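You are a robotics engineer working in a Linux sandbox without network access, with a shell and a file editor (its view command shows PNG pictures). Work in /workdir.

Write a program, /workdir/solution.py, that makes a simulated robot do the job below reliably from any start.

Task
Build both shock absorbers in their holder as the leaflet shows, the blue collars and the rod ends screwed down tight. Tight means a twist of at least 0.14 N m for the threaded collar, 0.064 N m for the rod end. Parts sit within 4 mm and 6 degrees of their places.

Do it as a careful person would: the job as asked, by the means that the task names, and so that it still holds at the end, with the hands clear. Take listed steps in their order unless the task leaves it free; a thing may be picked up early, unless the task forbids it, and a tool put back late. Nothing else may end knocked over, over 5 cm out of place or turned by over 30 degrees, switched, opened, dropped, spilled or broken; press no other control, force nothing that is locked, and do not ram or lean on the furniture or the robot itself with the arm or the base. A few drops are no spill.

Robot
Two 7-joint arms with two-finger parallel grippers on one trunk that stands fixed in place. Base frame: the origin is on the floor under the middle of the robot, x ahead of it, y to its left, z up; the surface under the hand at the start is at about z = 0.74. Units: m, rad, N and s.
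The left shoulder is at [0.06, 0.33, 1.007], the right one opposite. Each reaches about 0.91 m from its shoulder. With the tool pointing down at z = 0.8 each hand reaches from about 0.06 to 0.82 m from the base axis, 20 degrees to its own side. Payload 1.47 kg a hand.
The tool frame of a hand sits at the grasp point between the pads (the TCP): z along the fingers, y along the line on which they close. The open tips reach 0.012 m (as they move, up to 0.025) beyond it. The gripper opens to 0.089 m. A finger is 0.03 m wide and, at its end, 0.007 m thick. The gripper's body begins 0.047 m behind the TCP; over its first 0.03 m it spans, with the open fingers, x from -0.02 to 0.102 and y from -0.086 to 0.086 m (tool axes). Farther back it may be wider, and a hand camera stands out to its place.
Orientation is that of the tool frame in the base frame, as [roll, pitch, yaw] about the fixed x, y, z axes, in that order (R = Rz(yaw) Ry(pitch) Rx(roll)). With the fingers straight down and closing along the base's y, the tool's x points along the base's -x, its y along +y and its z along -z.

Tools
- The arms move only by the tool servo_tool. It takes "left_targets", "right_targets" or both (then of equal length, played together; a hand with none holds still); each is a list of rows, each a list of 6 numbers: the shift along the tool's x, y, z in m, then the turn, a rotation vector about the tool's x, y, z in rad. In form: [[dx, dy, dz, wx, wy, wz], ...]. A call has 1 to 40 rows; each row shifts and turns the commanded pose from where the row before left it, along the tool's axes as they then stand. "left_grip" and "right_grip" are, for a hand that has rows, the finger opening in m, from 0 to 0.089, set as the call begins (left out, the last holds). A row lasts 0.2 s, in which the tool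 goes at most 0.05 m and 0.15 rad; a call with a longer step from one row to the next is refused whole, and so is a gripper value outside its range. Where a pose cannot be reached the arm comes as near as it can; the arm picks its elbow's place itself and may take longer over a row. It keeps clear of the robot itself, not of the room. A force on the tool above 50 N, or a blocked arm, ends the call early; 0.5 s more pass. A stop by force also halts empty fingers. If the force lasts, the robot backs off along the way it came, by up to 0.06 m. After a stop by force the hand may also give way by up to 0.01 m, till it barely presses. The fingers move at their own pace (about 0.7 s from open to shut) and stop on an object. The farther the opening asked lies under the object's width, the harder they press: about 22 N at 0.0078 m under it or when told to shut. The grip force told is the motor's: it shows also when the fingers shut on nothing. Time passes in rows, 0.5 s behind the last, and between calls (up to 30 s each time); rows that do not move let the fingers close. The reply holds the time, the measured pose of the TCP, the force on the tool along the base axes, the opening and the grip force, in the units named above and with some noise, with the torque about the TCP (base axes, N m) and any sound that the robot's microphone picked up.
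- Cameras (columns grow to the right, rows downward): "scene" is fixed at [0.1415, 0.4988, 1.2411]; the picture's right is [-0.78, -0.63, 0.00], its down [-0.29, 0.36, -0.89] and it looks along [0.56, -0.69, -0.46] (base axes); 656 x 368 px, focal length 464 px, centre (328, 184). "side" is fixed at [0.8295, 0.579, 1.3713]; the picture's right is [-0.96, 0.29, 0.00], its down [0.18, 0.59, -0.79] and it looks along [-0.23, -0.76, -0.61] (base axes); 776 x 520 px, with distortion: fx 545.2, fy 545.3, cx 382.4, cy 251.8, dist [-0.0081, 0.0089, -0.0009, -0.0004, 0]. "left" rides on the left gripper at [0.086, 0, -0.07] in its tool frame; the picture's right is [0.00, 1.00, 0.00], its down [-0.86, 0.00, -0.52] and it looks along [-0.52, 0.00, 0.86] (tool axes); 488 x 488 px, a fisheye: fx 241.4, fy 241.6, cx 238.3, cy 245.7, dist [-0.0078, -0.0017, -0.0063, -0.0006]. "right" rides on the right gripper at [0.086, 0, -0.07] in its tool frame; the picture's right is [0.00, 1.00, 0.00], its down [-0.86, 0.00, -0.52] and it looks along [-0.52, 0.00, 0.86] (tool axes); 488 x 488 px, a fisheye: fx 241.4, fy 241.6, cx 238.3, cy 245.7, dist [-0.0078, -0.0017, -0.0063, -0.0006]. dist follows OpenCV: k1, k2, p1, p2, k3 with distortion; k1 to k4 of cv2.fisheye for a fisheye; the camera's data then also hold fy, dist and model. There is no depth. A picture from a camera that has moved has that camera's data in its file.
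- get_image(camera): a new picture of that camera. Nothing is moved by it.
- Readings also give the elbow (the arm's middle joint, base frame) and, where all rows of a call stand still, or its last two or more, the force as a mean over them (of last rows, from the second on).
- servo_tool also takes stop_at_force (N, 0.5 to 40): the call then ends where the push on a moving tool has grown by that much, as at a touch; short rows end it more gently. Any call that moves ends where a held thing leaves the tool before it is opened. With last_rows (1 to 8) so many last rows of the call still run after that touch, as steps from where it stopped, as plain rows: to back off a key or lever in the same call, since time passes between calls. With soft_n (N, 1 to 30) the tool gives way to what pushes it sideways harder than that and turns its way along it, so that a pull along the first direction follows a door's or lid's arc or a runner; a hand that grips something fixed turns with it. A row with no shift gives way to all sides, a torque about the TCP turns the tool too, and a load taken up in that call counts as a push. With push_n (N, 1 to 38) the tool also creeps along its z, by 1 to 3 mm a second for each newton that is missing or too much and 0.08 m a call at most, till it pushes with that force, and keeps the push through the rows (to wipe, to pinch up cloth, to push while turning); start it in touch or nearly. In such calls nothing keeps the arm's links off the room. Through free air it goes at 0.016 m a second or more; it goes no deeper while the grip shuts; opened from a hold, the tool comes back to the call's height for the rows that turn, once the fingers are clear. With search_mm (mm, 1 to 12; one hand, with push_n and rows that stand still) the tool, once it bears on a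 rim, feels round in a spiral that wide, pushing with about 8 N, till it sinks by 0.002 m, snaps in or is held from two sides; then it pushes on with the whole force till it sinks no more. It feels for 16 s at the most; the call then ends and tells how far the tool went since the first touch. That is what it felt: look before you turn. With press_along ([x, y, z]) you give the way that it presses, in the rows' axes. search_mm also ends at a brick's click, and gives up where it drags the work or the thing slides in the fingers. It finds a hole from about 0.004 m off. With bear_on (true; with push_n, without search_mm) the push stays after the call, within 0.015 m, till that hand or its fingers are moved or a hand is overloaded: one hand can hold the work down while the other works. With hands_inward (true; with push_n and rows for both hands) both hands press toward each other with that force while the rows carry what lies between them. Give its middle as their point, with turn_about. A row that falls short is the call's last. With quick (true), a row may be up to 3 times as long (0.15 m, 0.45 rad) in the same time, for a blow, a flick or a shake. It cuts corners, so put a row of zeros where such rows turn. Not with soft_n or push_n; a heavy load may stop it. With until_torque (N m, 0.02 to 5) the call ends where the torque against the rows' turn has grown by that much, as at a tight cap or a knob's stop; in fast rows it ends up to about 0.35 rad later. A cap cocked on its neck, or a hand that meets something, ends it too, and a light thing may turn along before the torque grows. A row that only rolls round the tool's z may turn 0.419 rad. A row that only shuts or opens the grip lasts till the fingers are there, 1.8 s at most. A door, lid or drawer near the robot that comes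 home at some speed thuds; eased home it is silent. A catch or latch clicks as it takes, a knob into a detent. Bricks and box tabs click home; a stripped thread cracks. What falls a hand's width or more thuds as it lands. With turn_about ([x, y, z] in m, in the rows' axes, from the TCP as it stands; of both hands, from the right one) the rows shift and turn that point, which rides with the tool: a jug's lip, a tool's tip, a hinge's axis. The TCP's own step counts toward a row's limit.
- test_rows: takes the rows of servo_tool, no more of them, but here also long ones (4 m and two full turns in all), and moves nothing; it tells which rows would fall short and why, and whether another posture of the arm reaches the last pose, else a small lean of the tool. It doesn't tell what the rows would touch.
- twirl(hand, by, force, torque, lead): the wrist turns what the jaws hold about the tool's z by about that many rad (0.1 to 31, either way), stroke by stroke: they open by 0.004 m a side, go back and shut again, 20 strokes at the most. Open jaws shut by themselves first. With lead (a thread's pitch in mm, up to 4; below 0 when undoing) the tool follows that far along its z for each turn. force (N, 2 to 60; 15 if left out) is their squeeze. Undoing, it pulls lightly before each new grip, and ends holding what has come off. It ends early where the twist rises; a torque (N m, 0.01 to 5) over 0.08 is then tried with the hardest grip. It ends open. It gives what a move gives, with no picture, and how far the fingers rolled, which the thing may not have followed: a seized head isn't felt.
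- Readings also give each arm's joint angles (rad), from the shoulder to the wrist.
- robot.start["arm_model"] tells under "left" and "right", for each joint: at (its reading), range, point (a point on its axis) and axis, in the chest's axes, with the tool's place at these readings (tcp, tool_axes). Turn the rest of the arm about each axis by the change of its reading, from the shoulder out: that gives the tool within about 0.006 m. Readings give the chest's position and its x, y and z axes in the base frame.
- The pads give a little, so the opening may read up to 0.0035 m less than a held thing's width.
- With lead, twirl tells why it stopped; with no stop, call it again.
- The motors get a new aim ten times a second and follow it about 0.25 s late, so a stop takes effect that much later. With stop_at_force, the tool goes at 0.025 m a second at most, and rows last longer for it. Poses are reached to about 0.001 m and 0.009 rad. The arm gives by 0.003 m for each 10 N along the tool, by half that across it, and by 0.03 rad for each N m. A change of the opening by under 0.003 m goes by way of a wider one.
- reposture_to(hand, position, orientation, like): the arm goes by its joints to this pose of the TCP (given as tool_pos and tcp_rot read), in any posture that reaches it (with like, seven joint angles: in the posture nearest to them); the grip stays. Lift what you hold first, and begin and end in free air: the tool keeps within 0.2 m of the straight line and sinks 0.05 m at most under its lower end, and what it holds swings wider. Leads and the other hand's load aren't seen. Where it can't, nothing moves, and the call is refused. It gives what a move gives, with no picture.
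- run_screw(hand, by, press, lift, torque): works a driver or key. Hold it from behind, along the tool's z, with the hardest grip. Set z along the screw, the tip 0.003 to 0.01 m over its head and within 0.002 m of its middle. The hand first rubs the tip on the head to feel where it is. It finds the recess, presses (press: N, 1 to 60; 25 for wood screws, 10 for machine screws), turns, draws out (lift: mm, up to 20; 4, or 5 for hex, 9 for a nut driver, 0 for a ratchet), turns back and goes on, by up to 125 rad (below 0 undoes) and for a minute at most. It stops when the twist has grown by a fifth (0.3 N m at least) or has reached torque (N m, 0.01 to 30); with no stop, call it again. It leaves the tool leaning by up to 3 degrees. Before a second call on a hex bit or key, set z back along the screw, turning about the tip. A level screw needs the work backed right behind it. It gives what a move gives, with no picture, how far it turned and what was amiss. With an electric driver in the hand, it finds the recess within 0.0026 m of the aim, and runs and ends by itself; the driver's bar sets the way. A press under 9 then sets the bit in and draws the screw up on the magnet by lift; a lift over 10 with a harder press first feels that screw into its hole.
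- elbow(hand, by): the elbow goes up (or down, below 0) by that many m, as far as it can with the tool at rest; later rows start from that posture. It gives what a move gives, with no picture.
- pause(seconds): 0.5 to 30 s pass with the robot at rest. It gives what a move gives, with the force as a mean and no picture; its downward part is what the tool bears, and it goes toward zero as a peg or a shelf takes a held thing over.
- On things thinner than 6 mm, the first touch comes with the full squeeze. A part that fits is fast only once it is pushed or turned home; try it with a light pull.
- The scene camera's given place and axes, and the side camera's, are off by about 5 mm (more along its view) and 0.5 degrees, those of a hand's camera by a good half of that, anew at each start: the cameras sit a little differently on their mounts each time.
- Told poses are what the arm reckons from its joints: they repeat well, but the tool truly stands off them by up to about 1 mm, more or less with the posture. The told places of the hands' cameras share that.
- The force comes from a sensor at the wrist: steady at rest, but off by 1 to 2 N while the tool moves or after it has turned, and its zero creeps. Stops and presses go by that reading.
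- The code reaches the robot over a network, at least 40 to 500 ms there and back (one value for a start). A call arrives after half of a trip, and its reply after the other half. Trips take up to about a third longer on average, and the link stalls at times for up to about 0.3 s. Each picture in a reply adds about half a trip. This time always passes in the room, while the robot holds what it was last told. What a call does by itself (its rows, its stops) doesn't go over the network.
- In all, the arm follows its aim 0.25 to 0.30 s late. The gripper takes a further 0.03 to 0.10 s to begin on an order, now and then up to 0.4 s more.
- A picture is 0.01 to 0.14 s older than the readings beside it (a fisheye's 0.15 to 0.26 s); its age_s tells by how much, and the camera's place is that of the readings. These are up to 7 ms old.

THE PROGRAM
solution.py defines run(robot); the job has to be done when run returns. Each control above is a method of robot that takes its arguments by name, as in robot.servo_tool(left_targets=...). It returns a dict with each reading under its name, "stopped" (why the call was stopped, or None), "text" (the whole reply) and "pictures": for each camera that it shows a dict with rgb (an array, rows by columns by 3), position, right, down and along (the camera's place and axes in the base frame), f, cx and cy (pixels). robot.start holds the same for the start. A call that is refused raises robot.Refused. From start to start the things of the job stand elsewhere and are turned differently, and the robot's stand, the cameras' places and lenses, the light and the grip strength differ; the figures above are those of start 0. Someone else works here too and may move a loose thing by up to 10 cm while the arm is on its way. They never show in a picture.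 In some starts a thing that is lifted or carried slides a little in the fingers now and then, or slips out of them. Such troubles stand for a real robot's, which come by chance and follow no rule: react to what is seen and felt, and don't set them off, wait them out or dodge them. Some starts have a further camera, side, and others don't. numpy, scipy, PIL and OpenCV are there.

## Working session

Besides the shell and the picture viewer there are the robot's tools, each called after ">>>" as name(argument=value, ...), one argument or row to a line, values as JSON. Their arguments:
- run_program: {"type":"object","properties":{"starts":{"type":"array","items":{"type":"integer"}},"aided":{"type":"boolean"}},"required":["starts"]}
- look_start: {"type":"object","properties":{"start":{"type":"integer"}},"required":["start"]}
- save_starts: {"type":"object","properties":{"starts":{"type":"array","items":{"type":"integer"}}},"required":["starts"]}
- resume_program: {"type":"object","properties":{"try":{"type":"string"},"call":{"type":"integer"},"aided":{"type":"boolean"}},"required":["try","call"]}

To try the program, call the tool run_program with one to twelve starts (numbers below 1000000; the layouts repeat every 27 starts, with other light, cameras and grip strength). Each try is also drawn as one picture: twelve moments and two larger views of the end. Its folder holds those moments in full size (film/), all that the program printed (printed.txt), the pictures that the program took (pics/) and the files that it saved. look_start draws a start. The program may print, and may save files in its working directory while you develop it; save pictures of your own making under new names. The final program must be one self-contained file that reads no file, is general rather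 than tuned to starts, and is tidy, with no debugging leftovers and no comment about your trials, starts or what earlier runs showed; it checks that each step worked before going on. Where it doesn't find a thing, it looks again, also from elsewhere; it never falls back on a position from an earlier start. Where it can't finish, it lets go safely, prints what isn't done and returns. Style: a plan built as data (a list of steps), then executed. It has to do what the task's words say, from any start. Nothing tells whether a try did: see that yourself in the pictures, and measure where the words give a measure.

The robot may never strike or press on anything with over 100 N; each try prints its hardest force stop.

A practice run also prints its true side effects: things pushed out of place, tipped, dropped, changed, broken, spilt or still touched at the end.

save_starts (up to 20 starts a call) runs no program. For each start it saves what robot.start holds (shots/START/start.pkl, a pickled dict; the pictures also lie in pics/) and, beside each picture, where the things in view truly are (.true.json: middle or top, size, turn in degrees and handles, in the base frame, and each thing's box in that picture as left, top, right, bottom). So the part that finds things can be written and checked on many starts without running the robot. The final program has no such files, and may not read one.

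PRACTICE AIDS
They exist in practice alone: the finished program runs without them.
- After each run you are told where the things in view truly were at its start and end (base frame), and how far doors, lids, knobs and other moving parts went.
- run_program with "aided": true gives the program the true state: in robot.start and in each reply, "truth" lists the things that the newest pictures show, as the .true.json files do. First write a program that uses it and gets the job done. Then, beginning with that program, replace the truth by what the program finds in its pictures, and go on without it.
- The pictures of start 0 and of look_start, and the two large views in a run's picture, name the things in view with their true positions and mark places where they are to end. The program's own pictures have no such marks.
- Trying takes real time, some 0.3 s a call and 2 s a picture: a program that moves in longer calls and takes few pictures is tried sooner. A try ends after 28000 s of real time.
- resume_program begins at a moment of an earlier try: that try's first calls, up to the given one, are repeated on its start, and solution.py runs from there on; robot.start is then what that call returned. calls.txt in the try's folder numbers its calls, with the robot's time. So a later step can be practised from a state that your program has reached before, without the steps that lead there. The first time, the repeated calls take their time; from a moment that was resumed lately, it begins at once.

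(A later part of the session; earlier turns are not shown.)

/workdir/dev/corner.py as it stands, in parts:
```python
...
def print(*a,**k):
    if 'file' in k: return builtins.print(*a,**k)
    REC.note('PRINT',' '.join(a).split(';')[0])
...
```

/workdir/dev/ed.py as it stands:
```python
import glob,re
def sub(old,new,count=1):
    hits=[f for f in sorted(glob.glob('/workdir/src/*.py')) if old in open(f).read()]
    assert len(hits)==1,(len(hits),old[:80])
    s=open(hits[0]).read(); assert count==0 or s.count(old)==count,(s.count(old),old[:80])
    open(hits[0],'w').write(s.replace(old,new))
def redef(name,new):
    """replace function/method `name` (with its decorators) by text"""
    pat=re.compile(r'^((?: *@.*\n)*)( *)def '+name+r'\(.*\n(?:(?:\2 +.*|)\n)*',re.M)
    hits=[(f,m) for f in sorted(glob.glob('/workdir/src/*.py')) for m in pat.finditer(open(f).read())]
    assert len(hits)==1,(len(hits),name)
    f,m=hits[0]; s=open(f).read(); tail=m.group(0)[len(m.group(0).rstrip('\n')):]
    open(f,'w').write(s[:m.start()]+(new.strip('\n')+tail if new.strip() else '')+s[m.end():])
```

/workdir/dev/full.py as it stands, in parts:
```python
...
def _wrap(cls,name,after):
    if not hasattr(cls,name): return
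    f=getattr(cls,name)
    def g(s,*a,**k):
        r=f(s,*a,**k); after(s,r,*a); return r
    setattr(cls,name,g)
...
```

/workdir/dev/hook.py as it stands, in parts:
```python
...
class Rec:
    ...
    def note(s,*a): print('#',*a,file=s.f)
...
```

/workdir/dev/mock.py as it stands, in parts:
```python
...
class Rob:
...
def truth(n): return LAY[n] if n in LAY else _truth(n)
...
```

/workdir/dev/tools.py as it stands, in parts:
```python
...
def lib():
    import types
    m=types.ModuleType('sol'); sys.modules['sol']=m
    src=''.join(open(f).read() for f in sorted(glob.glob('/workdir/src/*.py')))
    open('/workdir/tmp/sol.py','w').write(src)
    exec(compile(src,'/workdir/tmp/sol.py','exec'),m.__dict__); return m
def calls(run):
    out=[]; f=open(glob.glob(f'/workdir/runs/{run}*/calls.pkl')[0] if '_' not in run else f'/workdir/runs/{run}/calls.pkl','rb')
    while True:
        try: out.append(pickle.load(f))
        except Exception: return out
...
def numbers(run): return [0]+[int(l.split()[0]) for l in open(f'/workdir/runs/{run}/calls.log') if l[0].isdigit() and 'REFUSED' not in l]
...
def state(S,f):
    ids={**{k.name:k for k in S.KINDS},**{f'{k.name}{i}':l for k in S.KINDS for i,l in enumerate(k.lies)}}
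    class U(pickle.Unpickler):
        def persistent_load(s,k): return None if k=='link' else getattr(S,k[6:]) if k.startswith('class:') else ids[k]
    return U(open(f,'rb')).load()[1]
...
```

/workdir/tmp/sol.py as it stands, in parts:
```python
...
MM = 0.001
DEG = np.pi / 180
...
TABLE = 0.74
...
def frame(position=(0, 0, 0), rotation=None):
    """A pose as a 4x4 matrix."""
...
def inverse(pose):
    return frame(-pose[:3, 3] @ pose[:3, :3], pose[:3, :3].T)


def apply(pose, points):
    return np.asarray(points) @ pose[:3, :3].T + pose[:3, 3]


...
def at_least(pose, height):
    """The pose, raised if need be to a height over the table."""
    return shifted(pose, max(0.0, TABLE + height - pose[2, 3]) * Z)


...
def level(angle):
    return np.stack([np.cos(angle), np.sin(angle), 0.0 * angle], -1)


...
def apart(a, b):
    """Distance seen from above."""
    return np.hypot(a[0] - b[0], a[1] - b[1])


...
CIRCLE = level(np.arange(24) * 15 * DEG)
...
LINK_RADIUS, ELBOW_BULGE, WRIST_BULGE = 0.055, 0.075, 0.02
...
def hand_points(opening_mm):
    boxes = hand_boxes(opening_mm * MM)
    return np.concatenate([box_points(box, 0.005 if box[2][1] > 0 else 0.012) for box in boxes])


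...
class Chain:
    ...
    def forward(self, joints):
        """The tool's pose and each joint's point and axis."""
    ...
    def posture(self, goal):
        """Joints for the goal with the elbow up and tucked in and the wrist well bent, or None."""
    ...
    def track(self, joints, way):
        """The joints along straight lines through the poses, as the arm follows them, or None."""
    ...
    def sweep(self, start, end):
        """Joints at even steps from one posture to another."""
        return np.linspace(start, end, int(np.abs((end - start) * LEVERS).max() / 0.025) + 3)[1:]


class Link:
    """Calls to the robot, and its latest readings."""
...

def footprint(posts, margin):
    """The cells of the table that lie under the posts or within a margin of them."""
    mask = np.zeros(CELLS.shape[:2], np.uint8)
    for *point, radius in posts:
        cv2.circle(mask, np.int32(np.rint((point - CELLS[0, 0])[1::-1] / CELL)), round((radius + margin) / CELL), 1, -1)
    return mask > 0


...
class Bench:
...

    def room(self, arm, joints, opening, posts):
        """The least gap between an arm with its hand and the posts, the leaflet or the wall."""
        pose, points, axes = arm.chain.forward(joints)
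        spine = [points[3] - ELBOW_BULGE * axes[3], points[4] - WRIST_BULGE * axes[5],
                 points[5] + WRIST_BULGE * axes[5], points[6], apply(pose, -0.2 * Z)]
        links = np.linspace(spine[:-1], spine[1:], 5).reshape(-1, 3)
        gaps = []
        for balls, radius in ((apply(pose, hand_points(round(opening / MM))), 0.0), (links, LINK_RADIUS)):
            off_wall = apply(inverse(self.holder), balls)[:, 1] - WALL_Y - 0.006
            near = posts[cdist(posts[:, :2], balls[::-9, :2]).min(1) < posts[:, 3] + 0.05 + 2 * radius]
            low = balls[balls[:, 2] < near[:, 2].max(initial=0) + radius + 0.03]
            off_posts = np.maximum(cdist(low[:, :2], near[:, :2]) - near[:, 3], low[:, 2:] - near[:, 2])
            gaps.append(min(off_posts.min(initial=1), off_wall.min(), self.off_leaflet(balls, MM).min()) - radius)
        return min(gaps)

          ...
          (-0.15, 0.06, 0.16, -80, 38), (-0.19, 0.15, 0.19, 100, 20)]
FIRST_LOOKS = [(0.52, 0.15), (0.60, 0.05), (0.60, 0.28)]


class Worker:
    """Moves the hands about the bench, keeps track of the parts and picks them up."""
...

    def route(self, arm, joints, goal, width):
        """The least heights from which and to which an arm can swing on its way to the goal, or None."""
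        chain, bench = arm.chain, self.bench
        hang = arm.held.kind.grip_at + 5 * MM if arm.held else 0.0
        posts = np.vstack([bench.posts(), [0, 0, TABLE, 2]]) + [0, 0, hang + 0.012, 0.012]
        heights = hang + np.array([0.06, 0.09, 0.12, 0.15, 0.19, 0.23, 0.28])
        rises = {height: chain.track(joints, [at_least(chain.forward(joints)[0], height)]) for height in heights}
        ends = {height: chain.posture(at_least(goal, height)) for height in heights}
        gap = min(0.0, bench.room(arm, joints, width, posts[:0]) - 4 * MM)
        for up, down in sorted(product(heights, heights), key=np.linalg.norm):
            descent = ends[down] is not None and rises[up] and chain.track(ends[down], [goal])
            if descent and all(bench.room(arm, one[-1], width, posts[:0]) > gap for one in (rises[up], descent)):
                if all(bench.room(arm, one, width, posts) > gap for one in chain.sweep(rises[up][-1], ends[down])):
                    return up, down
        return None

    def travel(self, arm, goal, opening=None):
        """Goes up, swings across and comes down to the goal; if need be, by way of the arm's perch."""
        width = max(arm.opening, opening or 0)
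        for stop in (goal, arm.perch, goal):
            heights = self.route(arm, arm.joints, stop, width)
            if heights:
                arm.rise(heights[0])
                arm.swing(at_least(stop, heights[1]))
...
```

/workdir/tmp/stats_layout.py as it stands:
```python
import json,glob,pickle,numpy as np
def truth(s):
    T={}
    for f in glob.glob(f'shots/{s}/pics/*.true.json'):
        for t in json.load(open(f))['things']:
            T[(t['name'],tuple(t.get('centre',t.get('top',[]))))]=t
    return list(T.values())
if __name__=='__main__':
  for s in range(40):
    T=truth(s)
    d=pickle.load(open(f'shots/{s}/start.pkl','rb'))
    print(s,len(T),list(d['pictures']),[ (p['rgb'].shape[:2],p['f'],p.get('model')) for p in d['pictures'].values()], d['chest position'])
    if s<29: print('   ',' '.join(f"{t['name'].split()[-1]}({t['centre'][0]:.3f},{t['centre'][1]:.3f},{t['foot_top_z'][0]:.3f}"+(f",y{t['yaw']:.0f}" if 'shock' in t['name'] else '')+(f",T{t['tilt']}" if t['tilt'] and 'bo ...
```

View /workdir/tmp/s243.png

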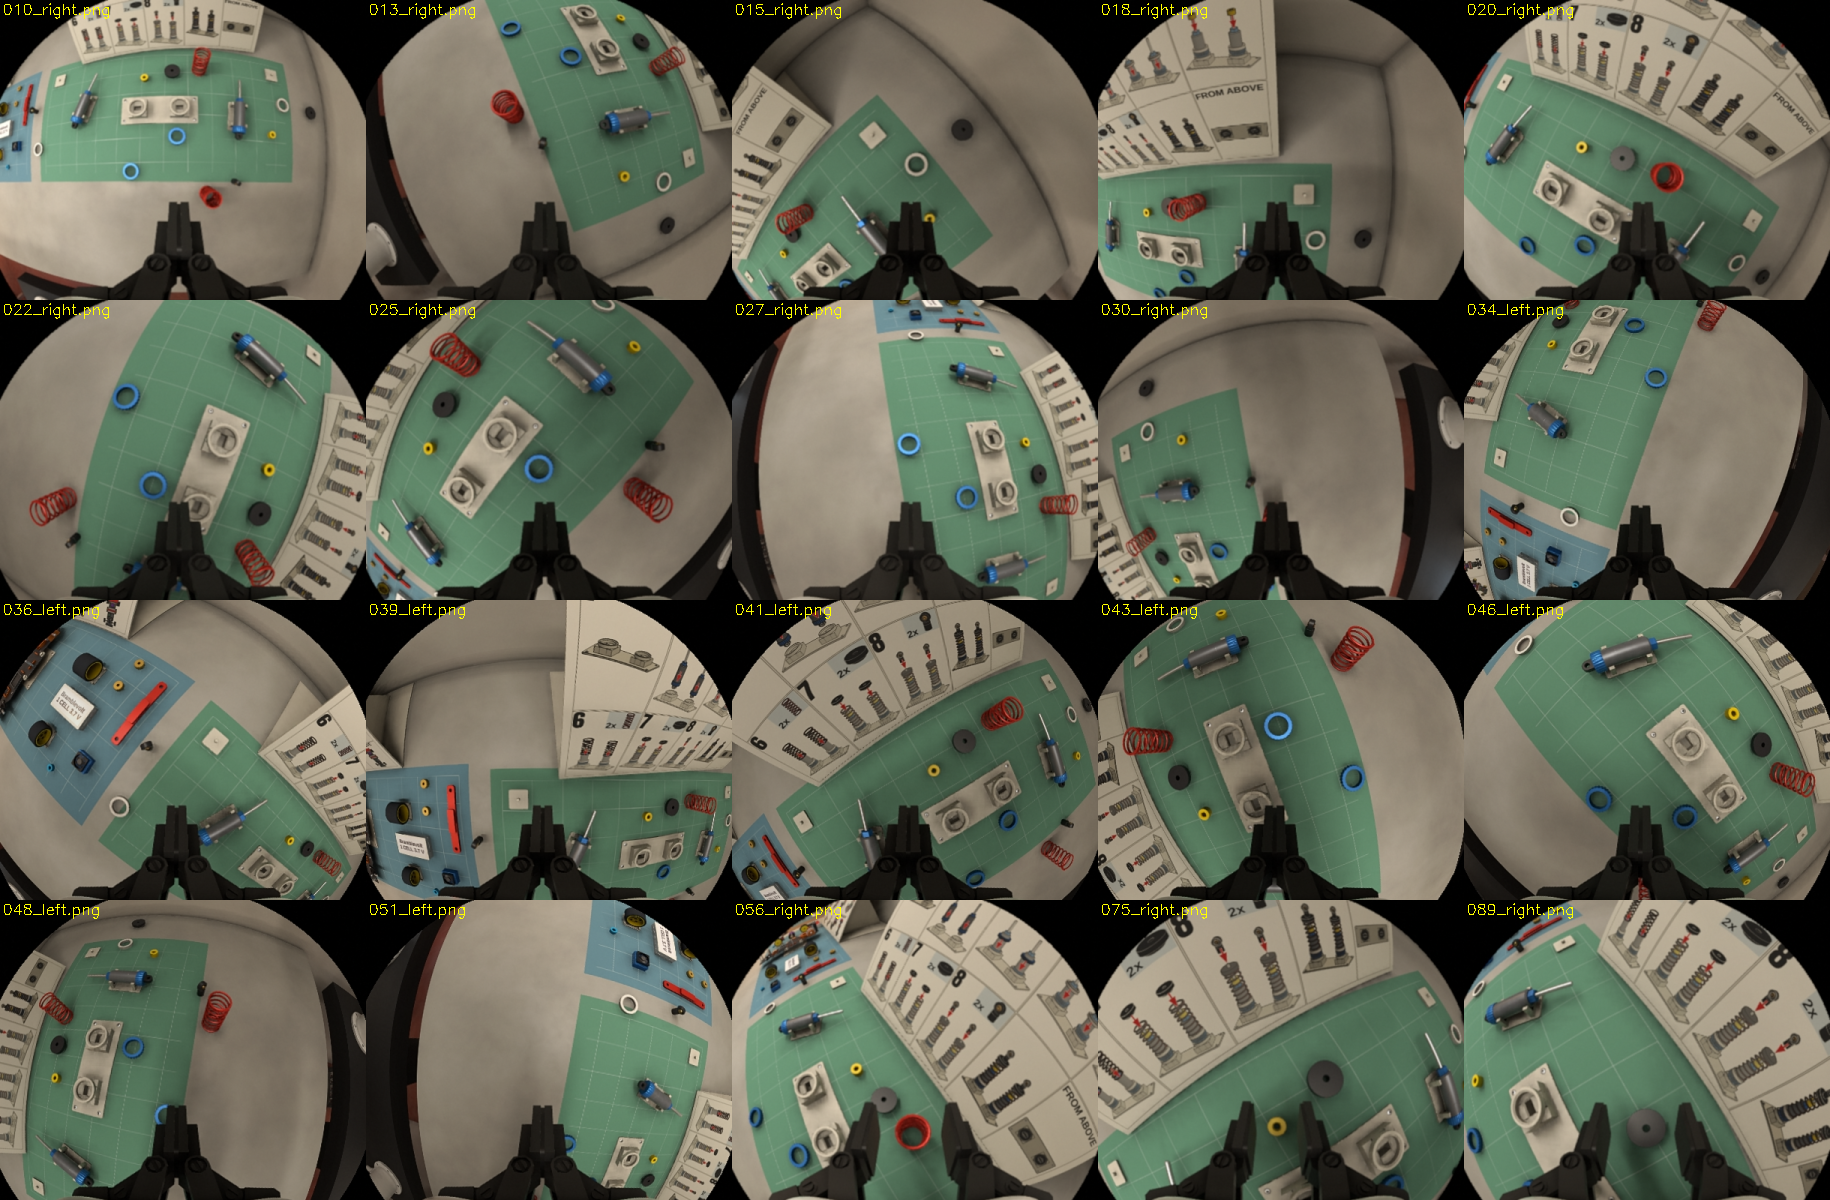

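```bash
cd /workdir && ./py - <<'EOF'
import cv2,glob,numpy as np
ims=[]
for f in sorted(glob.glob('runs/046_start243/film/*.png'))[:5]+['runs/046_start243/film/08_839s.png']:
    im=cv2.imread(f); h,w=im.shape[:2]; im=cv2.resize(im[int(.15*h):int(.75*h),int(.35*w):int(.8*w)],(600,450),interpolation=cv2.INTER_CUBIC); cv2.putText(im,f.split('/')[-1],(2,14),0,0.5,(0,255,255)); ims.append(im)
cv2.imwrite('tmp/s243b.png',np.vstack([np.hstack(ims[i:i+3]) for i in range(0,6,3)]))
EOF
cat > dev/watch.py <<'EOF'

_mp=make_plan
def make_plan(): return _mp()[:2]
_call=Link.__call__
def _watch(s,control,**k):
    r=_call(s,control,**k)
    if control=='reposture_to' and REC.n>41:
        REC.note('like',np.round(k['like'],2).tolist(),'got',r[k['hand']+'_joint angles'])
    return r
Link.__call__=_watch
_wrap(Worker,'route',lambda s,r,arm,*a:REC.note('route',r))
_wrap(Arm,'look',lambda s,r:REC.truth('spring') if REC.n>38 else 0)
EOF
./mk dev/full.py dev/watch.py
```

```text
(no output)
```

View /workdir/tmp/s243b.png

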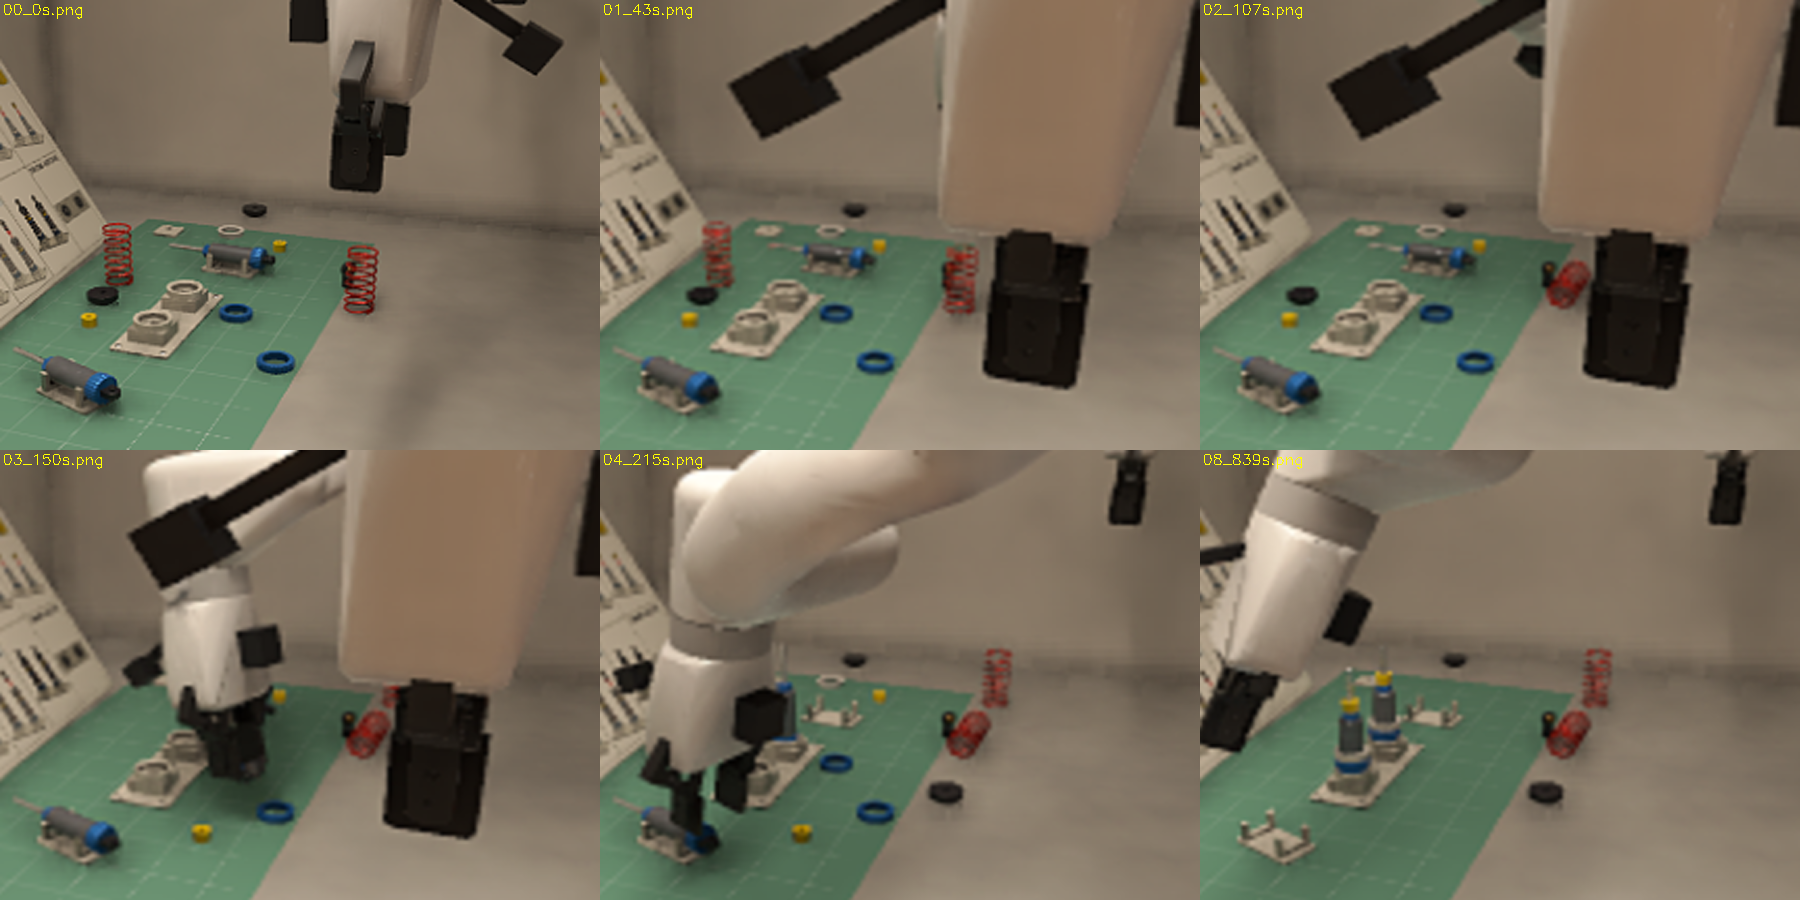

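>>> run_program(
  starts=[243],
  aided=true,
)

```text
start 243: the program ran to its end; ended at 169 s after 81 calls; force stops 0; side effects: none; picture: runs/047_start243/film.png
truly, at the start (base frame, m): shock body middle [0.711, 0.054, 0.762], turned -110.0 degrees; preload spacer middle [0.613, 0.204, 0.744], turned 114.0 degrees; bump stop middle [0.754, -0.077, 0.746], turned -107.0 degrees; coil spring middle [0.776, -0.194, 0.777], turned 152.0 degrees; spring cup middle [0.768, -0.136, 0.746], turned -163.0 degrees; shock body middle [0.683, -0.274, 0.762], turned -94.0 degrees; preload spacer middle [0.712, -0.393, 0.744], turned 88.0 degrees; bump stop middle [0.636, -0.356, 0.746], turned 178.0 degrees; coil spring middle [0.507, -0.209, 0.777], turned 133.0 degrees; spring cup middle [0.708, -0.482, 0.746], turned 76.0 degrees; threaded collar middle [0.552, -0.054, 0.744], turned -106.0 degrees; rod end middle [0.717, 0.226, 0.756], turned -29.0 degrees; threaded collar middle [0.622, -0.147, 0.744], turned 53.0 degrees; rod end middle [0.532, -0.267, 0.756], turned 53.0 degrees; shock rest middle [0.698, 0.059, 0.752], turned -110.0 degrees; speed controller middle [0.63, 0.3, 0.75], turned -90.0 degrees
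truly, at the end (base frame, m): shock body middle [0.711, 0.054, 0.762], turned -110.0 degrees; preload spacer middle [0.613, 0.204, 0.744], turned 114.0 degrees; bump stop middle [0.6, 0.011, 0.746], turned -122.0 degrees; coil spring middle [0.501, -0.388, 0.777], turned -28.0 degrees; spring cup middle [0.5, -0.108, 0.746], turned 32.0 degrees; shock body middle [0.683, -0.274, 0.762], turned -94.0 degrees; preload spacer middle [0.712, -0.393, 0.744], turned 88.0 degrees; bump stop middle [0.636, -0.356, 0.746], turned 178.0 degrees; coil spring middle [0.505, -0.25, 0.756], turned 178.0 degrees; spring cup middle [0.708, -0.482, 0.746], turned 76.0 degrees; threaded collar middle [0.552, -0.054, 0.744], turned -106.0 degrees; rod end middle [0.717, 0.226, 0.756], turned -29.0 degrees; threaded collar middle [0.622, -0.147, 0.744], turned 53.0 degrees; rod end middle [0.532, -0.267, 0.756], turned 53.0 degrees; shock rest middle [0.669, -0.273, 0.752], turned -94.0 degrees; shock rest middle [0.698, 0.059, 0.752], turned -110.0 degrees
Both shock absorbers are built.
```

```bash
cd /workdir && cp keep/v046.py solution.py; awk '/===== make room/,0' runs/047_start243/calls.log | head -36 | cut -c1-210
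```

```text
# ===== make room (after call 41)
# route (np.float64(0.06), np.float64(0.06))
42 t96.8 repos l  p[380.0,359.6,1020.3] az-0.2 l0.1 F[0.2,0.4,0.0] T[-0.02,0.02,0.01] w0.0/22.8
# like [-0.09, -0.54, -0.0, 2.39, -0.0, 1.3, -0.09] got [-0.087, -0.539, -0.003, 2.384, -0.003, 1.295, -0.093]
# route (np.float64(0.06), np.float64(0.06))
43 t99.8 repos r  p[768.9,-206.4,863.2] az60.2 l51.8 F[0.0,0.3,-3.8] T[0.34,-0.17,-0.05] w0.0/19.1
# like [0.09, 0.76, -0.12, 1.47, 1.31, 0.86, -1.92] got [0.07, 0.761, -0.091, 1.468, 1.279, 0.848, -1.915]
44 t101.0 servo r n=1 grip=0.0436 p[768.8,-206.3,863.4] az60.2 l51.9 F[-0.2,0.5,-3.8] T[0.34,-0.2,-0.07] w43.3/0.1
45 get_image camera=right
# TRUE coil spring [0.776, -0.194, 0.777] 152.0 0 [0.74, 0.815]
# TRUE spring cup [0.768, -0.136, 0.746] -163.0 0 [0.74, 0.753]
# TRUE coil spring [0.507, -0.209, 0.777] 133.0 0 [0.74, 0.815]
# TRUE spring cup [0.708, -0.482, 0.746] 76.0 0 [0.74, 0.753]
# fit 0.96 moved [ 1.2 -0.6  0. ] [0. 0. 0.]
# sight coil spring True [777.2, -194.9, 740.0] z[0.0, 0.0, 1.0] yaw0.0 err[1.2, -0.9, 0.5] true yaw152.0 tilt0
46 t102.1 servo r n=1 p[769.6,-207.3,849.8] az60.2 l51.8 F[0.2,0.7,-4.1] T[0.34,-0.17,-0.05] w43.3/0.2
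47 t104.5 servo r n=9 stop_at_force=4 p[770.1,-207.4,814.9] az60.2 l51.8 F[-0.4,-0.2,0.1] T[0.02,-0.03,-0.02] w43.3/0.1
48 t105.5 servo r n=1 grip=0.0 p[770.0,-207.2,815.2] az60.2 l51.8 F[-0.5,0.1,0.1] T[0.0,-0.04,-0.04] w31.3/28.2
# route (np.float64(0.143), np.float64(0.243))
49 t107.8 servo r n=5 p[769.9,-207.0,882.5] az60.1 l52.0 F[-0.3,-0.1,-0.3] T[0.0,-0.03,-0.03] w31.3/27.5
# reposture_to REFUSED it found no way there; nothing moved
50 t111.1 repos r  p[586.6,-204.1,869.4] az-17.6 l22.5 F[-0.8,0.3,-0.5] T[-0.02,-0.11,-0.03] w31.3/27.7
# like [0.14, 0.55, -0.03, 1.57, 0.31, 1.32, 0.27] got [0.145, 0.545, -0.035, 1.569, 0.309, 1.318, 0.271]
51 t115.0 repos r  p[506.5,-377.6,983.1] az-119.8 l51.6 F[0.2,1.2,1.7] T[0.11,-0.12,0.08] w30.9/27.9
# like [0.22, 0.36, 0.01, 1.67, -0.63, 1.78, 2.41] got [0.241, 0.363, -0.007, 1.665, -0.621, 1.78, 2.409]
52 t117.6 servo r n=10 p[505.9,-377.5,840.1] az-119.8 l51.7 F[0.1,1.2,2.1] T[0.14,-0.15,0.09] w30.9/28.4
53 t121.3 servo r n=16 stop_at_force=3 p[506.4,-377.7,815.4] az-119.8 l51.7 F[-0.1,-0.2,-0.2] T[-0.01,-0.02,0.02] w30.9/28.4 stopped=stopped in row 15 (right hand): the force on the tool changed by as much as w
54 t122.3 servo r n=1 grip=0.0429 p[506.4,-377.7,815.3] az-119.8 l51.7 F[-0.1,-0.2,-0.2] T[0.0,-0.02,0.0] w43.3/0.1
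# route (np.float64(0.12), np.float64(0.09))
55 t124.9 servo r n=3 p[505.9,-377.1,860.6] az-119.8 l51.6 F[0.0,0.0,-0.2] T[-0.01,0.01,0.01] w43.3/0.0
56 t127.6 repos r  p[749.8,-75.6,829.8] az-30.1 l39.9 F[-0.2,-0.2,-2.5] T[-0.1,-0.21,0.0] w43.3/0.0
# like [0.56, 0.87, -0.13, 1.33, -0.79, 0.71, 1.58] got [0.569, 0.871, -0.141, 1.33, -0.777, 0.709, 1.567]
57 t129.4 servo r n=2 grip=0.0288 p[749.0,-74.6,802.4] az-30.1 l39.9 F[-0.3,-0.5,-2.8] T[-0.08,-0.24,0.02] w29.2/0.0
58 get_image camera=right
# TRUE coil spring [0.501, -0.388, 0.777] -28.0 0 [0.74, 0.815]
# TRUE spring cup [0.768, -0.136, 0.746] -163.0 0 [0.74, 0.753]
```

```bash
cd /workdir && cat > tmp/t5.py <<'EOF'
from tools import *
S=lib(); globals().update({k:v for k,v in vars(S).items() if not k.startswith('__')})
st=state(S,'/workdir/runs/047_start243/state41.pkl'); b=st['bench']; arm=st['arms'][1]
C=dict(zip(numbers('047_start243'),calls('047_start243')))
J={n:np.array(C[n][2]['right_joint angles']) for n in (48,49,50,51)}
hold=inverse(arm.chain.forward(J[48])[0])@frame([0.776,-0.194,0.74])
ring=np.vstack([0.0153*level(np.linspace(0,6.28,24))+h*Z for h in np.linspace(0,0.075,8)])
for a,c in((49,50),(50,51)):
    for j in np.linspace(J[a],J[c],13):
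        P=arm.chain.forward(j)[0]; p=apply(P@hold,ring)
        g=np.maximum(apart(p.T,[0.507,-0.209])-0.0153,p[:,2]-0.815).min()
        if g<0.06: print(a,(P[:3,3]/MM).round(),'foot',((P@hold)[:3,3]/MM).round(),'tilt',round(np.arccos((P@hold)[2,2])/DEG),'gap',round(g/MM,1))
EOF
./py tmp/t5.py; cat dev/mock.py
```

```text
49 [ 629. -179.  869.] foot [ 571. -159.  824.] tilt 63 gap 53.6
49 [ 614. -186.  868.] foot [ 554. -164.  828.] tilt 67 gap 36.6
49 [ 600. -194.  868.] foot [ 538. -170.  831.] tilt 71 gap 20.6
49 [ 587. -204.  869.] foot [ 525. -178.  834.] tilt 73 gap 9.8
50 [ 587. -204.  869.] foot [ 525. -178.  834.] tilt 73 gap 9.8
50 [ 574. -216.  871.] foot [ 513. -187.  836.] tilt 73 gap 6.9
50 [ 563. -228.  874.] foot [ 504. -197.  838.] tilt 73 gap 8.8
50 [ 553. -242.  879.] foot [ 496. -209.  840.] tilt 70 gap 10.9
50 [ 544. -256.  884.] foot [ 490. -223.  842.] tilt 67 gap 13.1
50 [ 535. -272.  891.] foot [ 486. -238.  844.] tilt 61 gap 16.8
50 [ 528. -287.  900.] foot [ 483. -256.  847.] tilt 55 gap 26.1
50 [ 523. -303.  910.] foot [ 482. -275.  851.] tilt 48 gap 40.7
"""kinematic mock: checks planning on saved layouts. ./py dev/mock.py 0 1 2"""
from tools import *
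import sys,time; sys.path.insert(0,'tmp')
from stats_layout import truth
S=lib(); globals().update({k:v for k,v in vars(S).items() if not k.startswith('__')})
class Rob:
    class Refused(Exception): pass
    def __init__(s,n):
        s.start=pickle.load(open(f'shots/{n%27}/start.pkl','rb')); s.c={h:Chain(s.start,h) for h in HANDS}; s.q={h:np.array(s.start[h+'_joint angles']) for h in HANDS}
        s.aim={h:s.c[h].forward(s.q[h])[0] for h in HANDS}; s.w={h:0.089 for h in HANDS}; s.t=0; s.rep=0; s.tw=0; s.wall=(1,''); s.start.update(s.rd())
    def rd(s,st=None):
        r={'stopped':st}
        for h in HANDS:
            p=s.c[h].forward(s.q[h])[0]; r.update({h+'_tool_pos':p[:3,3],h+'_tcp_rot':Rotation.from_matrix(p[:3,:3]).as_euler('xyz'),h+'_joint angles':s.q[h],h+'_gripper_width':s.w[h],h+'_wrist_force':[0,0,0],h+'_finger_force':0,h+'_wrist_torque':[0,0,0.3*s.tw]})
        return r
    def servo_tool(s,**k):
        h='left' if 'left_targets' in k else 'right'; s.t+=0.9; a=B.arms[h=='right']
        s.tw=k.get(h+'_grip')==0 and len(k[h+'_targets'])>2
        if h+'_grip' in k: s.w[h]=max(k[h+'_grip'],s.kind.width)
        if 'until_torque' in k: return s.rd('torque measured one')
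        for r in k[h+'_targets']:
            z=s.aim[h][2,3]; s.aim[h]=s.aim[h]@frame(r[:3],turn(r[3:])); q=s.c[h].follow(s.q[h],s.aim[h],20); s.t+=0.2
            if q is not None: s.q[h]=q; s.gap(h,q)
            if 'stop_at_force' in k and a.held:
                p=(s.aim[h]@a.held.pose)[:3,3]
                if any(apart(p,sh.foot)<0.005 for sh in B.bench.shocks.values()) and (p[2]<TABLE+a.held.kind.seat or s.aim[h][2,3]>z): return s.rd('touch')
        return s.rd('torque' if 'until_torque' in k else None)
    def gap(s,h,q):
        p,pts,ax=s.c[h].forward(q); s.wall=min(s.wall,(round((pts[3]-0.086*ax[3])[1]-0.043-H[n][1]+0.44,3),cur))
    def reposture_to(s,hand,position,orientation,like):
        [s.gap(hand,q) for q in np.linspace(s.q[hand],like,10)]
        s.t+=1.14*np.abs(s.q[hand]-like).max()-3.1; s.q[hand]=np.array(like); s.aim[hand]=s.c[hand].forward(s.q[hand])[0]; s.t+=4; s.rep+=1+100*bool(B.arms[hand=='right'].held); return s.rd()
    def twirl(s,**k): return s.rd('torque asked for')
class V: pass
def look(a): v=V(); v.tool=a.pose; return v
Arm.look=look; S.fit=lambda v,o,g,*a,**k:(1.0,g); Builder.holds_fast=lambda *a:True; Worker.sight=lambda *a:True
H=pickle.load(open('tmp/holders.pkl','rb'))
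LEAF={10:(162,-7,.5),5:(155,-25,-3.5),11:(167,51,1),14:(147,37,2.5),9:(165,-51,1.3),12:(158,-1,3.3),0:(152,-14,3.5),6:(156,-8,0),4:(151,-2,.5),7:(162,14,1),21:(146,-12,1.7)}
_truth=truth; LAY={}
def truth(n): return LAY[n] if n in LAY else _truth(n)
def invent(n):
    g=np.random.default_rng(n); H[n]=[(0.63,-0.06),(0.63,-0.06),(0.63,-0.11),(0.63,-0.16),(0.68,-0.11)][g.integers(5)]; LEAF[n]=x,y,w=(g.uniform(146,168),g.normal(0,30),g.normal(0,2))
    ALL=[(t['name'],np.array(t['centre'][:2])-H[m],t['yaw']) for m in range(27) for t in _truth(m)]; L=LAY[n]=[]
    P=np.array([[0,y_,.03] for y_ in (-.055,0,.055)]+[[.11,s*.262,.01] for s in (1,-1)]+[[x_,.378,0] for x_ in np.arange(.01,.14,.01)]+[[-.05,.41,.017]])
    for k in KINDS:
        for side in (1,-1):
            C=[a for a in ALL if (a[0]=='shock body')==(k is BODY) and a[0]!='shock rest' and (k is not BODY or a[1][1]*side>0)]
            while True:
                _,d,yaw=C[g.integers(len(C))]; d=d+g.normal(0,.008 if k is BODY else .025,2); yaw=yaw+g.normal(0,5)
                Q=np.array([[*(d+level((yaw+90)*DEG)[:2]*s),.016 if s<.02 else .003] for s in np.linspace(-.06,.065,9)] if k is BODY else [[*d,k.width/2]])
                if (cdist(P[:,:2],Q[:,:2])-P[:,2:]-Q[:,2]).min()>.022 and abs(d[1])<.375 and (Q[:,0].max()<x*MM-.012-k.width/2-w*DEG*d[1] or abs(d[1]-y*MM)>.24+k.width/2) and d[0]+H[n][0]<.875: break
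            P=np.vstack([P,Q]); L.append({'name':k.name,'centre':[*(d+H[n]),0],'yaw':yaw})
def survey(s):
    for a in s.arms: a.swing(a.parking)
    h=frame([*H[n],TABLE]); s.bench=Bench(h,h@frame(0.135*X),0.31)
    assert sum(len(s.tour(a)) for a in s.arms[::-1])==16
    x,y,w=LEAF.get(n,(166,0,0)); s.bench=b=Bench(h,h@frame([x*MM,y*MM,0],turn(w*DEG*Z)))
    for k in KINDS:
        for t in truth(n):
            if t['name']==k.name:
                yaw=(t['yaw']+90)*DEG; c=np.array([*t['centre'][:2],TABLE])-(0.048*level(yaw) if k is BODY else 0)
                b.things.append(Thing(k,frame(b.ground(c),turn(yaw*Z))@k.lies[0],k.lies[0]))
    m=((abs(b.x-0.11)<0.015)&(abs(abs(b.y)-0.262)<0.015))|((abs(b.x-0.07)<0.06)&(abs(b.y-0.378)<0.008))|((abs(b.x+0.05)<0.017)&(abs(b.y-0.41)<0.017))
    b.note_clutter({'a':m*1.0})
Worker.survey=survey
om=Worker.move_into_the_open
def mv(s,t): log.append(t.kind.name.split()[-1][:3]+('' if cur=='make room' else '*')); return om(s,t)
Worker.move_into_the_open=mv
osp=Builder.stroke_poses
def sp(s,sh): r=osp(s,sh); return r
Builder.stroke_poses=sp
import os
def lose(s,t,why): raise Trouble(f'{t.kind.name} {why}')
Worker.lose=lose
MODE=os.environ.get('MODE','')
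if 'roll' in MODE:
    osb=Builder.stand_body
    def sb(s,h):
        g=s.arms[HANDS.index(h)]; a=s.other(g); s.fetch(BODY,s.bench.shocks[h],[g]); s.hand_over(g,TUBE_GRASPS[a.hand]); a.held.strayed=True; osb(s,h)
    Builder.stand_body=sb
if 'top' in MODE:
    on=Worker.nearest; done=set()
    def ne(s,k,sh):
        t=on(s,k,sh)
        if k is not BODY and (n,cur) not in done and t.upright:
            done.add((n,cur)); rng=np.random.default_rng(len(done))
            if rng.random()<1:
                for _ in range(30):
                    yaw=rng.random()*7; p=frame(s.bench.ground(t.middle+level(yaw)*k.height*0.7+rng.normal(0,0.01,3)),turn(yaw*Z))@k.lies[1]; P=s.bench.posts([t]); Q=np.array(posts_of(k.drums,p))
                    if (cdist(P[:,:2],Q[:,:2])-P[:,3:]-Q[:,3]).min()>0 and Q[:,0].max()<H[n][0]+0.15: t.pose,t.lie,t.strayed=p,k.lies[1],True; break
        return t
    Worker.nearest=ne
if 'inv' in MODE:
    S.TURN_SIGN=int(os.environ.get('TS',1))
    on=Worker.nearest; done=set()
    def ne(s,k,sh):
        t=on(s,k,sh)
        if k in (COLLAR,CUP) and (n,cur) not in done: done.add((n,cur)); t.inverted=True
        return t
    Worker.nearest=ne
    S.print=lambda *a:'upside' in a[0] or print(*a)
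for n in map(int,sys.argv[1:]):
    if n>=100: invent(n)
    r=Rob(n); B=Builder(r); log=[]; t0=time.time(); ok=True
    for st in make_plan():
        cur=st.title; r.kind=next((k for k in KINDS if k.name.split()[-1] in cur and not(k is SPRING and 'cup' in cur)),BODY)
        op=Worker.pick
        def pk(s,t,*a): r.kind=t.kind; return op(s,t,*a)
        Builder.pick=pk; st.attempts=3
        if 'roll' in MODE and 'collar' in cur: break
        if MODE and 'tighten' in cur: continue
        if not carry_out(B,st): ok=False; break
    if not ok:
        for t in B.bench.loose(r.kind):
            for a in B.arms:
                o=[]
                for g in (working_grasps if r.kind is BODY else carrying_grasps)(t):
                    q=a.chain.posture(t.pose@g); hi=a.chain.posture(at_least(t.pose@g,0.2))
                    if q is not None: o.append((*[round(B.bench.room(a,q,jaw_opening(r.kind),p)/MM) for p in (B.bench.posts([t]),B.bench.posts(B.bench.things),B.bench.posts()[:0])],int(hi is not None)))
                print('  ',t.middle.round(3),a.hand,round(heading(t.pose[:3,2])/DEG),sorted(o)[::-1][:4])
    print(n,'ok' if ok else f'FAIL {H[n]} {np.round(LEAF.get(n,0))}',*([f'wall{r.wall}'] if r.wall[0]<0.003 else []),len(log),end='; ' if ok else '\n')
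```

```bash
cd /workdir && grep -l "coil spring is no longer" runs/*/printed.txt | tr '\n' ' '; echo; grep -n "^CIRCLE" src/*.py; cat > tmp/e.py <<'EOF'
from ed import *
sub('''def footprint(posts, margin):''','''def rings_of(thing):
    """Rings of points that cover a part."""
    return [apply(thing.pose @ drum.place, (drum.radius * CIRCLE[::3] + height * Z) * MM) for drum in thing.kind.drums
            for height in np.linspace(drum.foot, drum.top, 2 + int((drum.top - drum.foot) / 12))]


def footprint(posts, margin):''')
sub('''    def room(self, arm, joints, opening, posts):
        """The least gap between an arm with its hand and the posts, the leaflet or the wall."""
        pose, points, axes = arm.chain.forward(joints)
''','''    def room(self, arm, joints, opening, posts, load=()):
        """The least gap between an arm, with its hand and any load, and the posts, the leaflet or the wall."""
        pose, points, axes = arm.chain.forward(joints)
        hand = apply(pose, np.vstack([hand_points(round(opening / MM)), *load]))
''')
sub('''((apply(pose, hand_points(round(opening / MM))), 0.0), (links, LINK_RADIUS))''','''((hand, 0.0), (links, LINK_RADIUS))''')
redef('route','''
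    def route(self, arm, joints, goal, width):
        """The least heights from which and to which an arm can swing on its way to the goal, or None.

        A swing may stray from its course, so it gives things a wide berth wherever it can.
        """
        chain, load = arm.chain, rings_of(arm.held) if arm.held else []
        posts = np.vstack([self.bench.posts(), [0, 0, TABLE, 2]])
        heights = SWING_HEIGHTS + (arm.held.kind.grip_at + 5 * MM if arm.held else 0.0)
        rises = {height: chain.track(joints, [at_least(chain.forward(joints)[0], height)]) for height in heights}
        ends = {height: chain.posture(at_least(goal, height)) for height in heights}
        gap = min(0.0, self.bench.room(arm, joints, width, posts[:0], load) - 4 * MM)

        def clear(course, obstacles):
            return all(self.bench.room(arm, one, width, obstacles, load) > gap for one in course)

        for berth, (up, down) in product(BERTHS, sorted(product(heights, heights), key=np.linalg.norm)):
            descent = ends[down] is not None and rises[up] and chain.track(ends[down], [goal])
            if descent and clear([rises[up][-1], descent[-1]], posts[:0]):
                if clear(chain.sweep(rises[up][-1], ends[down]), posts + [0, 0, berth, berth]):
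                    return up, down
        return None
''')
sub('''FIRST_LOOKS = [(0.52, 0.15), (0.60, 0.05), (0.60, 0.28)]
''','''FIRST_LOOKS = [(0.52, 0.15), (0.60, 0.05), (0.60, 0.28)]
SWING_HEIGHTS = np.array([0.06, 0.09, 0.12, 0.15, 0.19, 0.23, 0.28])
BERTHS = (0.03, 0.02, 0.012)
''')
EOF
./py tmp/e.py && ./fin; time (timeout 560 ./mockall | cut -c1-600)
```

```text
runs/026_start10/printed.txt runs/026_start12/printed.txt runs/026_start7/printed.txt runs/027_start35/printed.txt runs/037_start214/printed.txt runs/037_start216/printed.txt runs/044_start238/printed.txt runs/046_start243/printed.txt 
src/d_find.py:5:CIRCLE = level(np.arange(24) * 15 * DEG)
unused ['__call__'] 1911
0 ok 4; 2 ok 1; 4 ok 1; 6 ok 2; 8 ok 1; 10 ok 2; 12 ok 2; 14 ok 3; 16 ok 3; 18 ok 2; 20 ok 1; 22 ok 3; 24 ok 2; 26 ok 1; 1 ok 1; 3 ok 1; 5 ok 3; 7 ok 3; 9 ok 1; 11 ok 3; 13 ok 1; 15 ok 3; 17 ok 1; 19 ok 4; 21 ok 2; 23 ok 2; 25 ok 2; 
real	3m24.733s
user	6m36.957s
sys	0m0.345s
```

```bash
cd /workdir && grep -A14 "coil spring is no longer" runs/044_start238/calls.log | grep "^#" | head -3 | cut -c1-150; grep "coil spring" runs/044_start238/calls.log | cut -c1-120; cat runs/037_start21[46]/printed.txt | cut -c1-120
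./py - <<'EOF'
s=open('dev/mock.py').read()
if 'BERTHLOG' not in s:
    s=s.replace("for n in map(int,sys.argv[1:]):","""if os.environ.get('BERTHLOG'):
    orp=Rob.reposture_to
    def rp(s,hand,position,orientation,like):
        a=B.arms[hand=='right']
        if B.bench:
            P=np.vstack([B.bench.posts(),[0,0,TABLE,2]]); L=rings_of(a.held) if a.held else []
            pts=np.vstack([hand_points(round(a.opening/MM)),*L]); g=1
            for q in a.chain.sweep(s.q[hand],np.array(like)):
                p=apply(a.chain.forward(q)[0],pts); p=p[p[:,2]<0.95]
                if len(p): g=min(g,np.maximum(cdist(p[:,:2],P[:,:2])-P[:,3],p[:,2:]-P[:,2]).min())
            if g<0.026: print(f'[{cur} {g/MM:.0f}]',end='')
        return orp(s,hand,position,orientation,like)
    Rob.reposture_to=rp
for n in map(int,sys.argv[1:]):""")
    open('dev/mock.py','w').write(s)
EOF
time (BERTHLOG=1 timeout 570 ./mockall 100 139 | cut -c1-900)
```

```text
# PRINT fit the right coil spring: the coil spring is no longer where it was
# coil spring [749.3, 9.3, 740.0] z[0.0, 0.0, 1.0] yaw0.0 0.77
# coil spring [756.1, 69.1, 740.0] z[0.0, 0.0, 1.0] yaw0.0 0.75
# sight coil spring True [749.2, 10.1, 740.0] z[0.0, 0.0, 1.0] yaw0.0 no truth
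# ===== fit the left coil spring (after call 403)
# sight coil spring True [755.8, 69.6, 740.0] z[0.0, 0.0, 1.0] yaw0.0 no truth
# hold coil spring [629.0, 7.7, 892.9] z[0.001, -0.004, 1.0] yaw-29.8 no truth
# hold coil spring [629.0, -18.4, 835.2] z[-0.004, 0.016, 1.0] yaw-30.1 no truth
# ===== fit the right coil spring (after call 421)
# sight coil spring True [450.5, -137.8, 740.0] z[0.0, -0.0, 1.0] yaw-180.0 no truth
# PRINT fit the right coil spring: the coil spring has slipped out of the left hand
# identify coil spring 0.89
# identify coil spring 0.89
# identify coil spring 0.45
# sight coil spring True [573.9, -97.6, 755.3] z[-0.026, 1.0, 0.0] yaw0.0 no truth
# PRINT fit the right coil spring: the coil spring is no longer where it was
# identify coil spring 0.85
# identify coil spring 0.86
# identify coil spring 0.48
# sight coil spring True [420.6, -53.2, 755.3] z[0.707, -0.707, 0.0] yaw0.0 no truth
# PRINT fit the right coil spring: the coil spring has slipped out of the right hand
# identify coil spring 0.89
# identify coil spring 0.47
# identify coil spring 0.88
# sight coil spring True [472.8, -105.7, 755.3] z[-0.743, 0.669, 0.0] yaw0.0 no truth
# sight coil spring True [468.6, 21.8, 740.0] z[0.0, -0.0, 1.0] yaw-180.0 no truth
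# hold coil spring [604.5, -108.5, 892.9] z[0.005, 0.001, 1.0] yaw-179.8 no truth
# hold coil spring [630.2, -101.9, 834.3] z[-0.007, -0.003, 1.0] yaw179.9 no truth
fit the right coil spring: the coil spring did not go down
fit the right coil spring: the coil spring did not go on
fit the right coil spring: the coil spring is no longer where it was
start the left rod end: the rod end sits badly in the fingers
Both shock absorbers are built.
fit the right preload spacer: the preload spacer is no longer where it was
fit the left coil spring: the coil spring is no longer where it was
fit the left coil spring: the coil spring has slipped out of the right hand
fit the right coil spring: the coil spring sits badly in the fingers
fit the right coil spring: the coil spring has slipped out of the left hand
Both shock absorbers are built.
[tighten the right collar 23]100 ok 3; [tighten the right collar 23]102 ok 2; [tighten the right collar 23]104 ok 2; [tighten the right collar 18]106 ok 1; [tighten the right collar 23]108 ok 2; [tighten the right collar 15]110 ok 1; [tighten the right collar 23]112 ok 2; [tighten the right collar 23]114 ok wall(np.float64(-0.084), 'look over the bench') 0; [tighten the right collar 23]116 ok 0; [tighten the right collar 23]118 ok wall(np.float64(-0.035), 'look over the bench') 1; [tighten the right collar 23]120 ok 3; [tighten the right collar 23][start the right rod end 22]122 ok 4; [tighten the right collar 23]124 ok 2; [tighten the right collar 23]126 ok 0; [tighten the right collar 23]128 ok 2; [tighten the right collar 23]130 ok 1; [tighten the right collar 23]132 ok 3; [tighten the right collar 23]134 ok 2; [tighten the right collar 23]136 ok 2; [tighten the right collar 23]138 ok
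real	4m55.205s
user	9m42.852s
sys	0m0.423s
```

```bash
cd /workdir && cat tmp/m1.txt tmp/m2.txt | grep -o "[0-9]* ok\|[0-9]* FAIL" | awk '{print $2}' | sort | uniq -c; cat tmp/m1.txt tmp/m2.txt | grep -o "\[[a-z ]* [0-9-]*\]" | sort | uniq -c | sort -rn | head; cat tmp/m1.txt tmp/m2.txt | grep -c "clear way"; for m in roll inv; do echo $m; MODE=$m timeout 270 ./mockall 0 11 | cut -c1-500; echo; done
```

```text
     40 ok
     31 [tighten the right collar 23]
      5 [tighten the right collar 15]
      2 [tighten the right collar 18]
      2 [tighten the right collar 16]
      1 [start the right rod end 22]
      1 [fit the right spring cup 17]
0
roll
0 ok 3; 2 ok 1; 4 ok 1; 6 ok 2; 8 ok 0; 10 ok 2; 1 ok 0; 3 ok 1; 5 ok 3; 7 ok 3; 9 ok 1; 11 ok 2; 

inv
0 ok 4; 2 ok 1; 4 ok 1; 6 ok 2; 8 ok 1; 10 ok 2; 1 ok 1; 3 ok 1; 5 ok 3; 7 ok 3; 9 ok 1; 11 ok 3; 
```

```bash
cd /workdir && MODE=top timeout 570 ./mockall 0 15 | cut -c1-260 | head -30
```

```text
0 ok 16; 2 ok 17; fit the right collar: threaded collar had to be pulled into the open
4 ok 16; 6 ok 16; 8 ok 16; 10 ok 17; fit the left collar: threaded collar had to be pulled into the open
fit the left spring cup: spring cup had to be pulled into the open
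12 ok 18; 14 ok 16; start the right rod end: rod end had to be pulled into the open
1 ok 15; 3 ok 18; fit the left spring cup: spring cup had to be pulled into the open
5 ok 18; 7 ok 19; 9 ok 13; 11 ok 19; 13 ok 15; start the left rod end: rod end had to be pulled into the open
15 ok 16; 
```

```bash
cd /workdir && ./fin && cp solution.py keep/v048.py && rm -rf keep/src048 && cp -r src keep/src048
```

```text
unused ['__call__'] 1911
```

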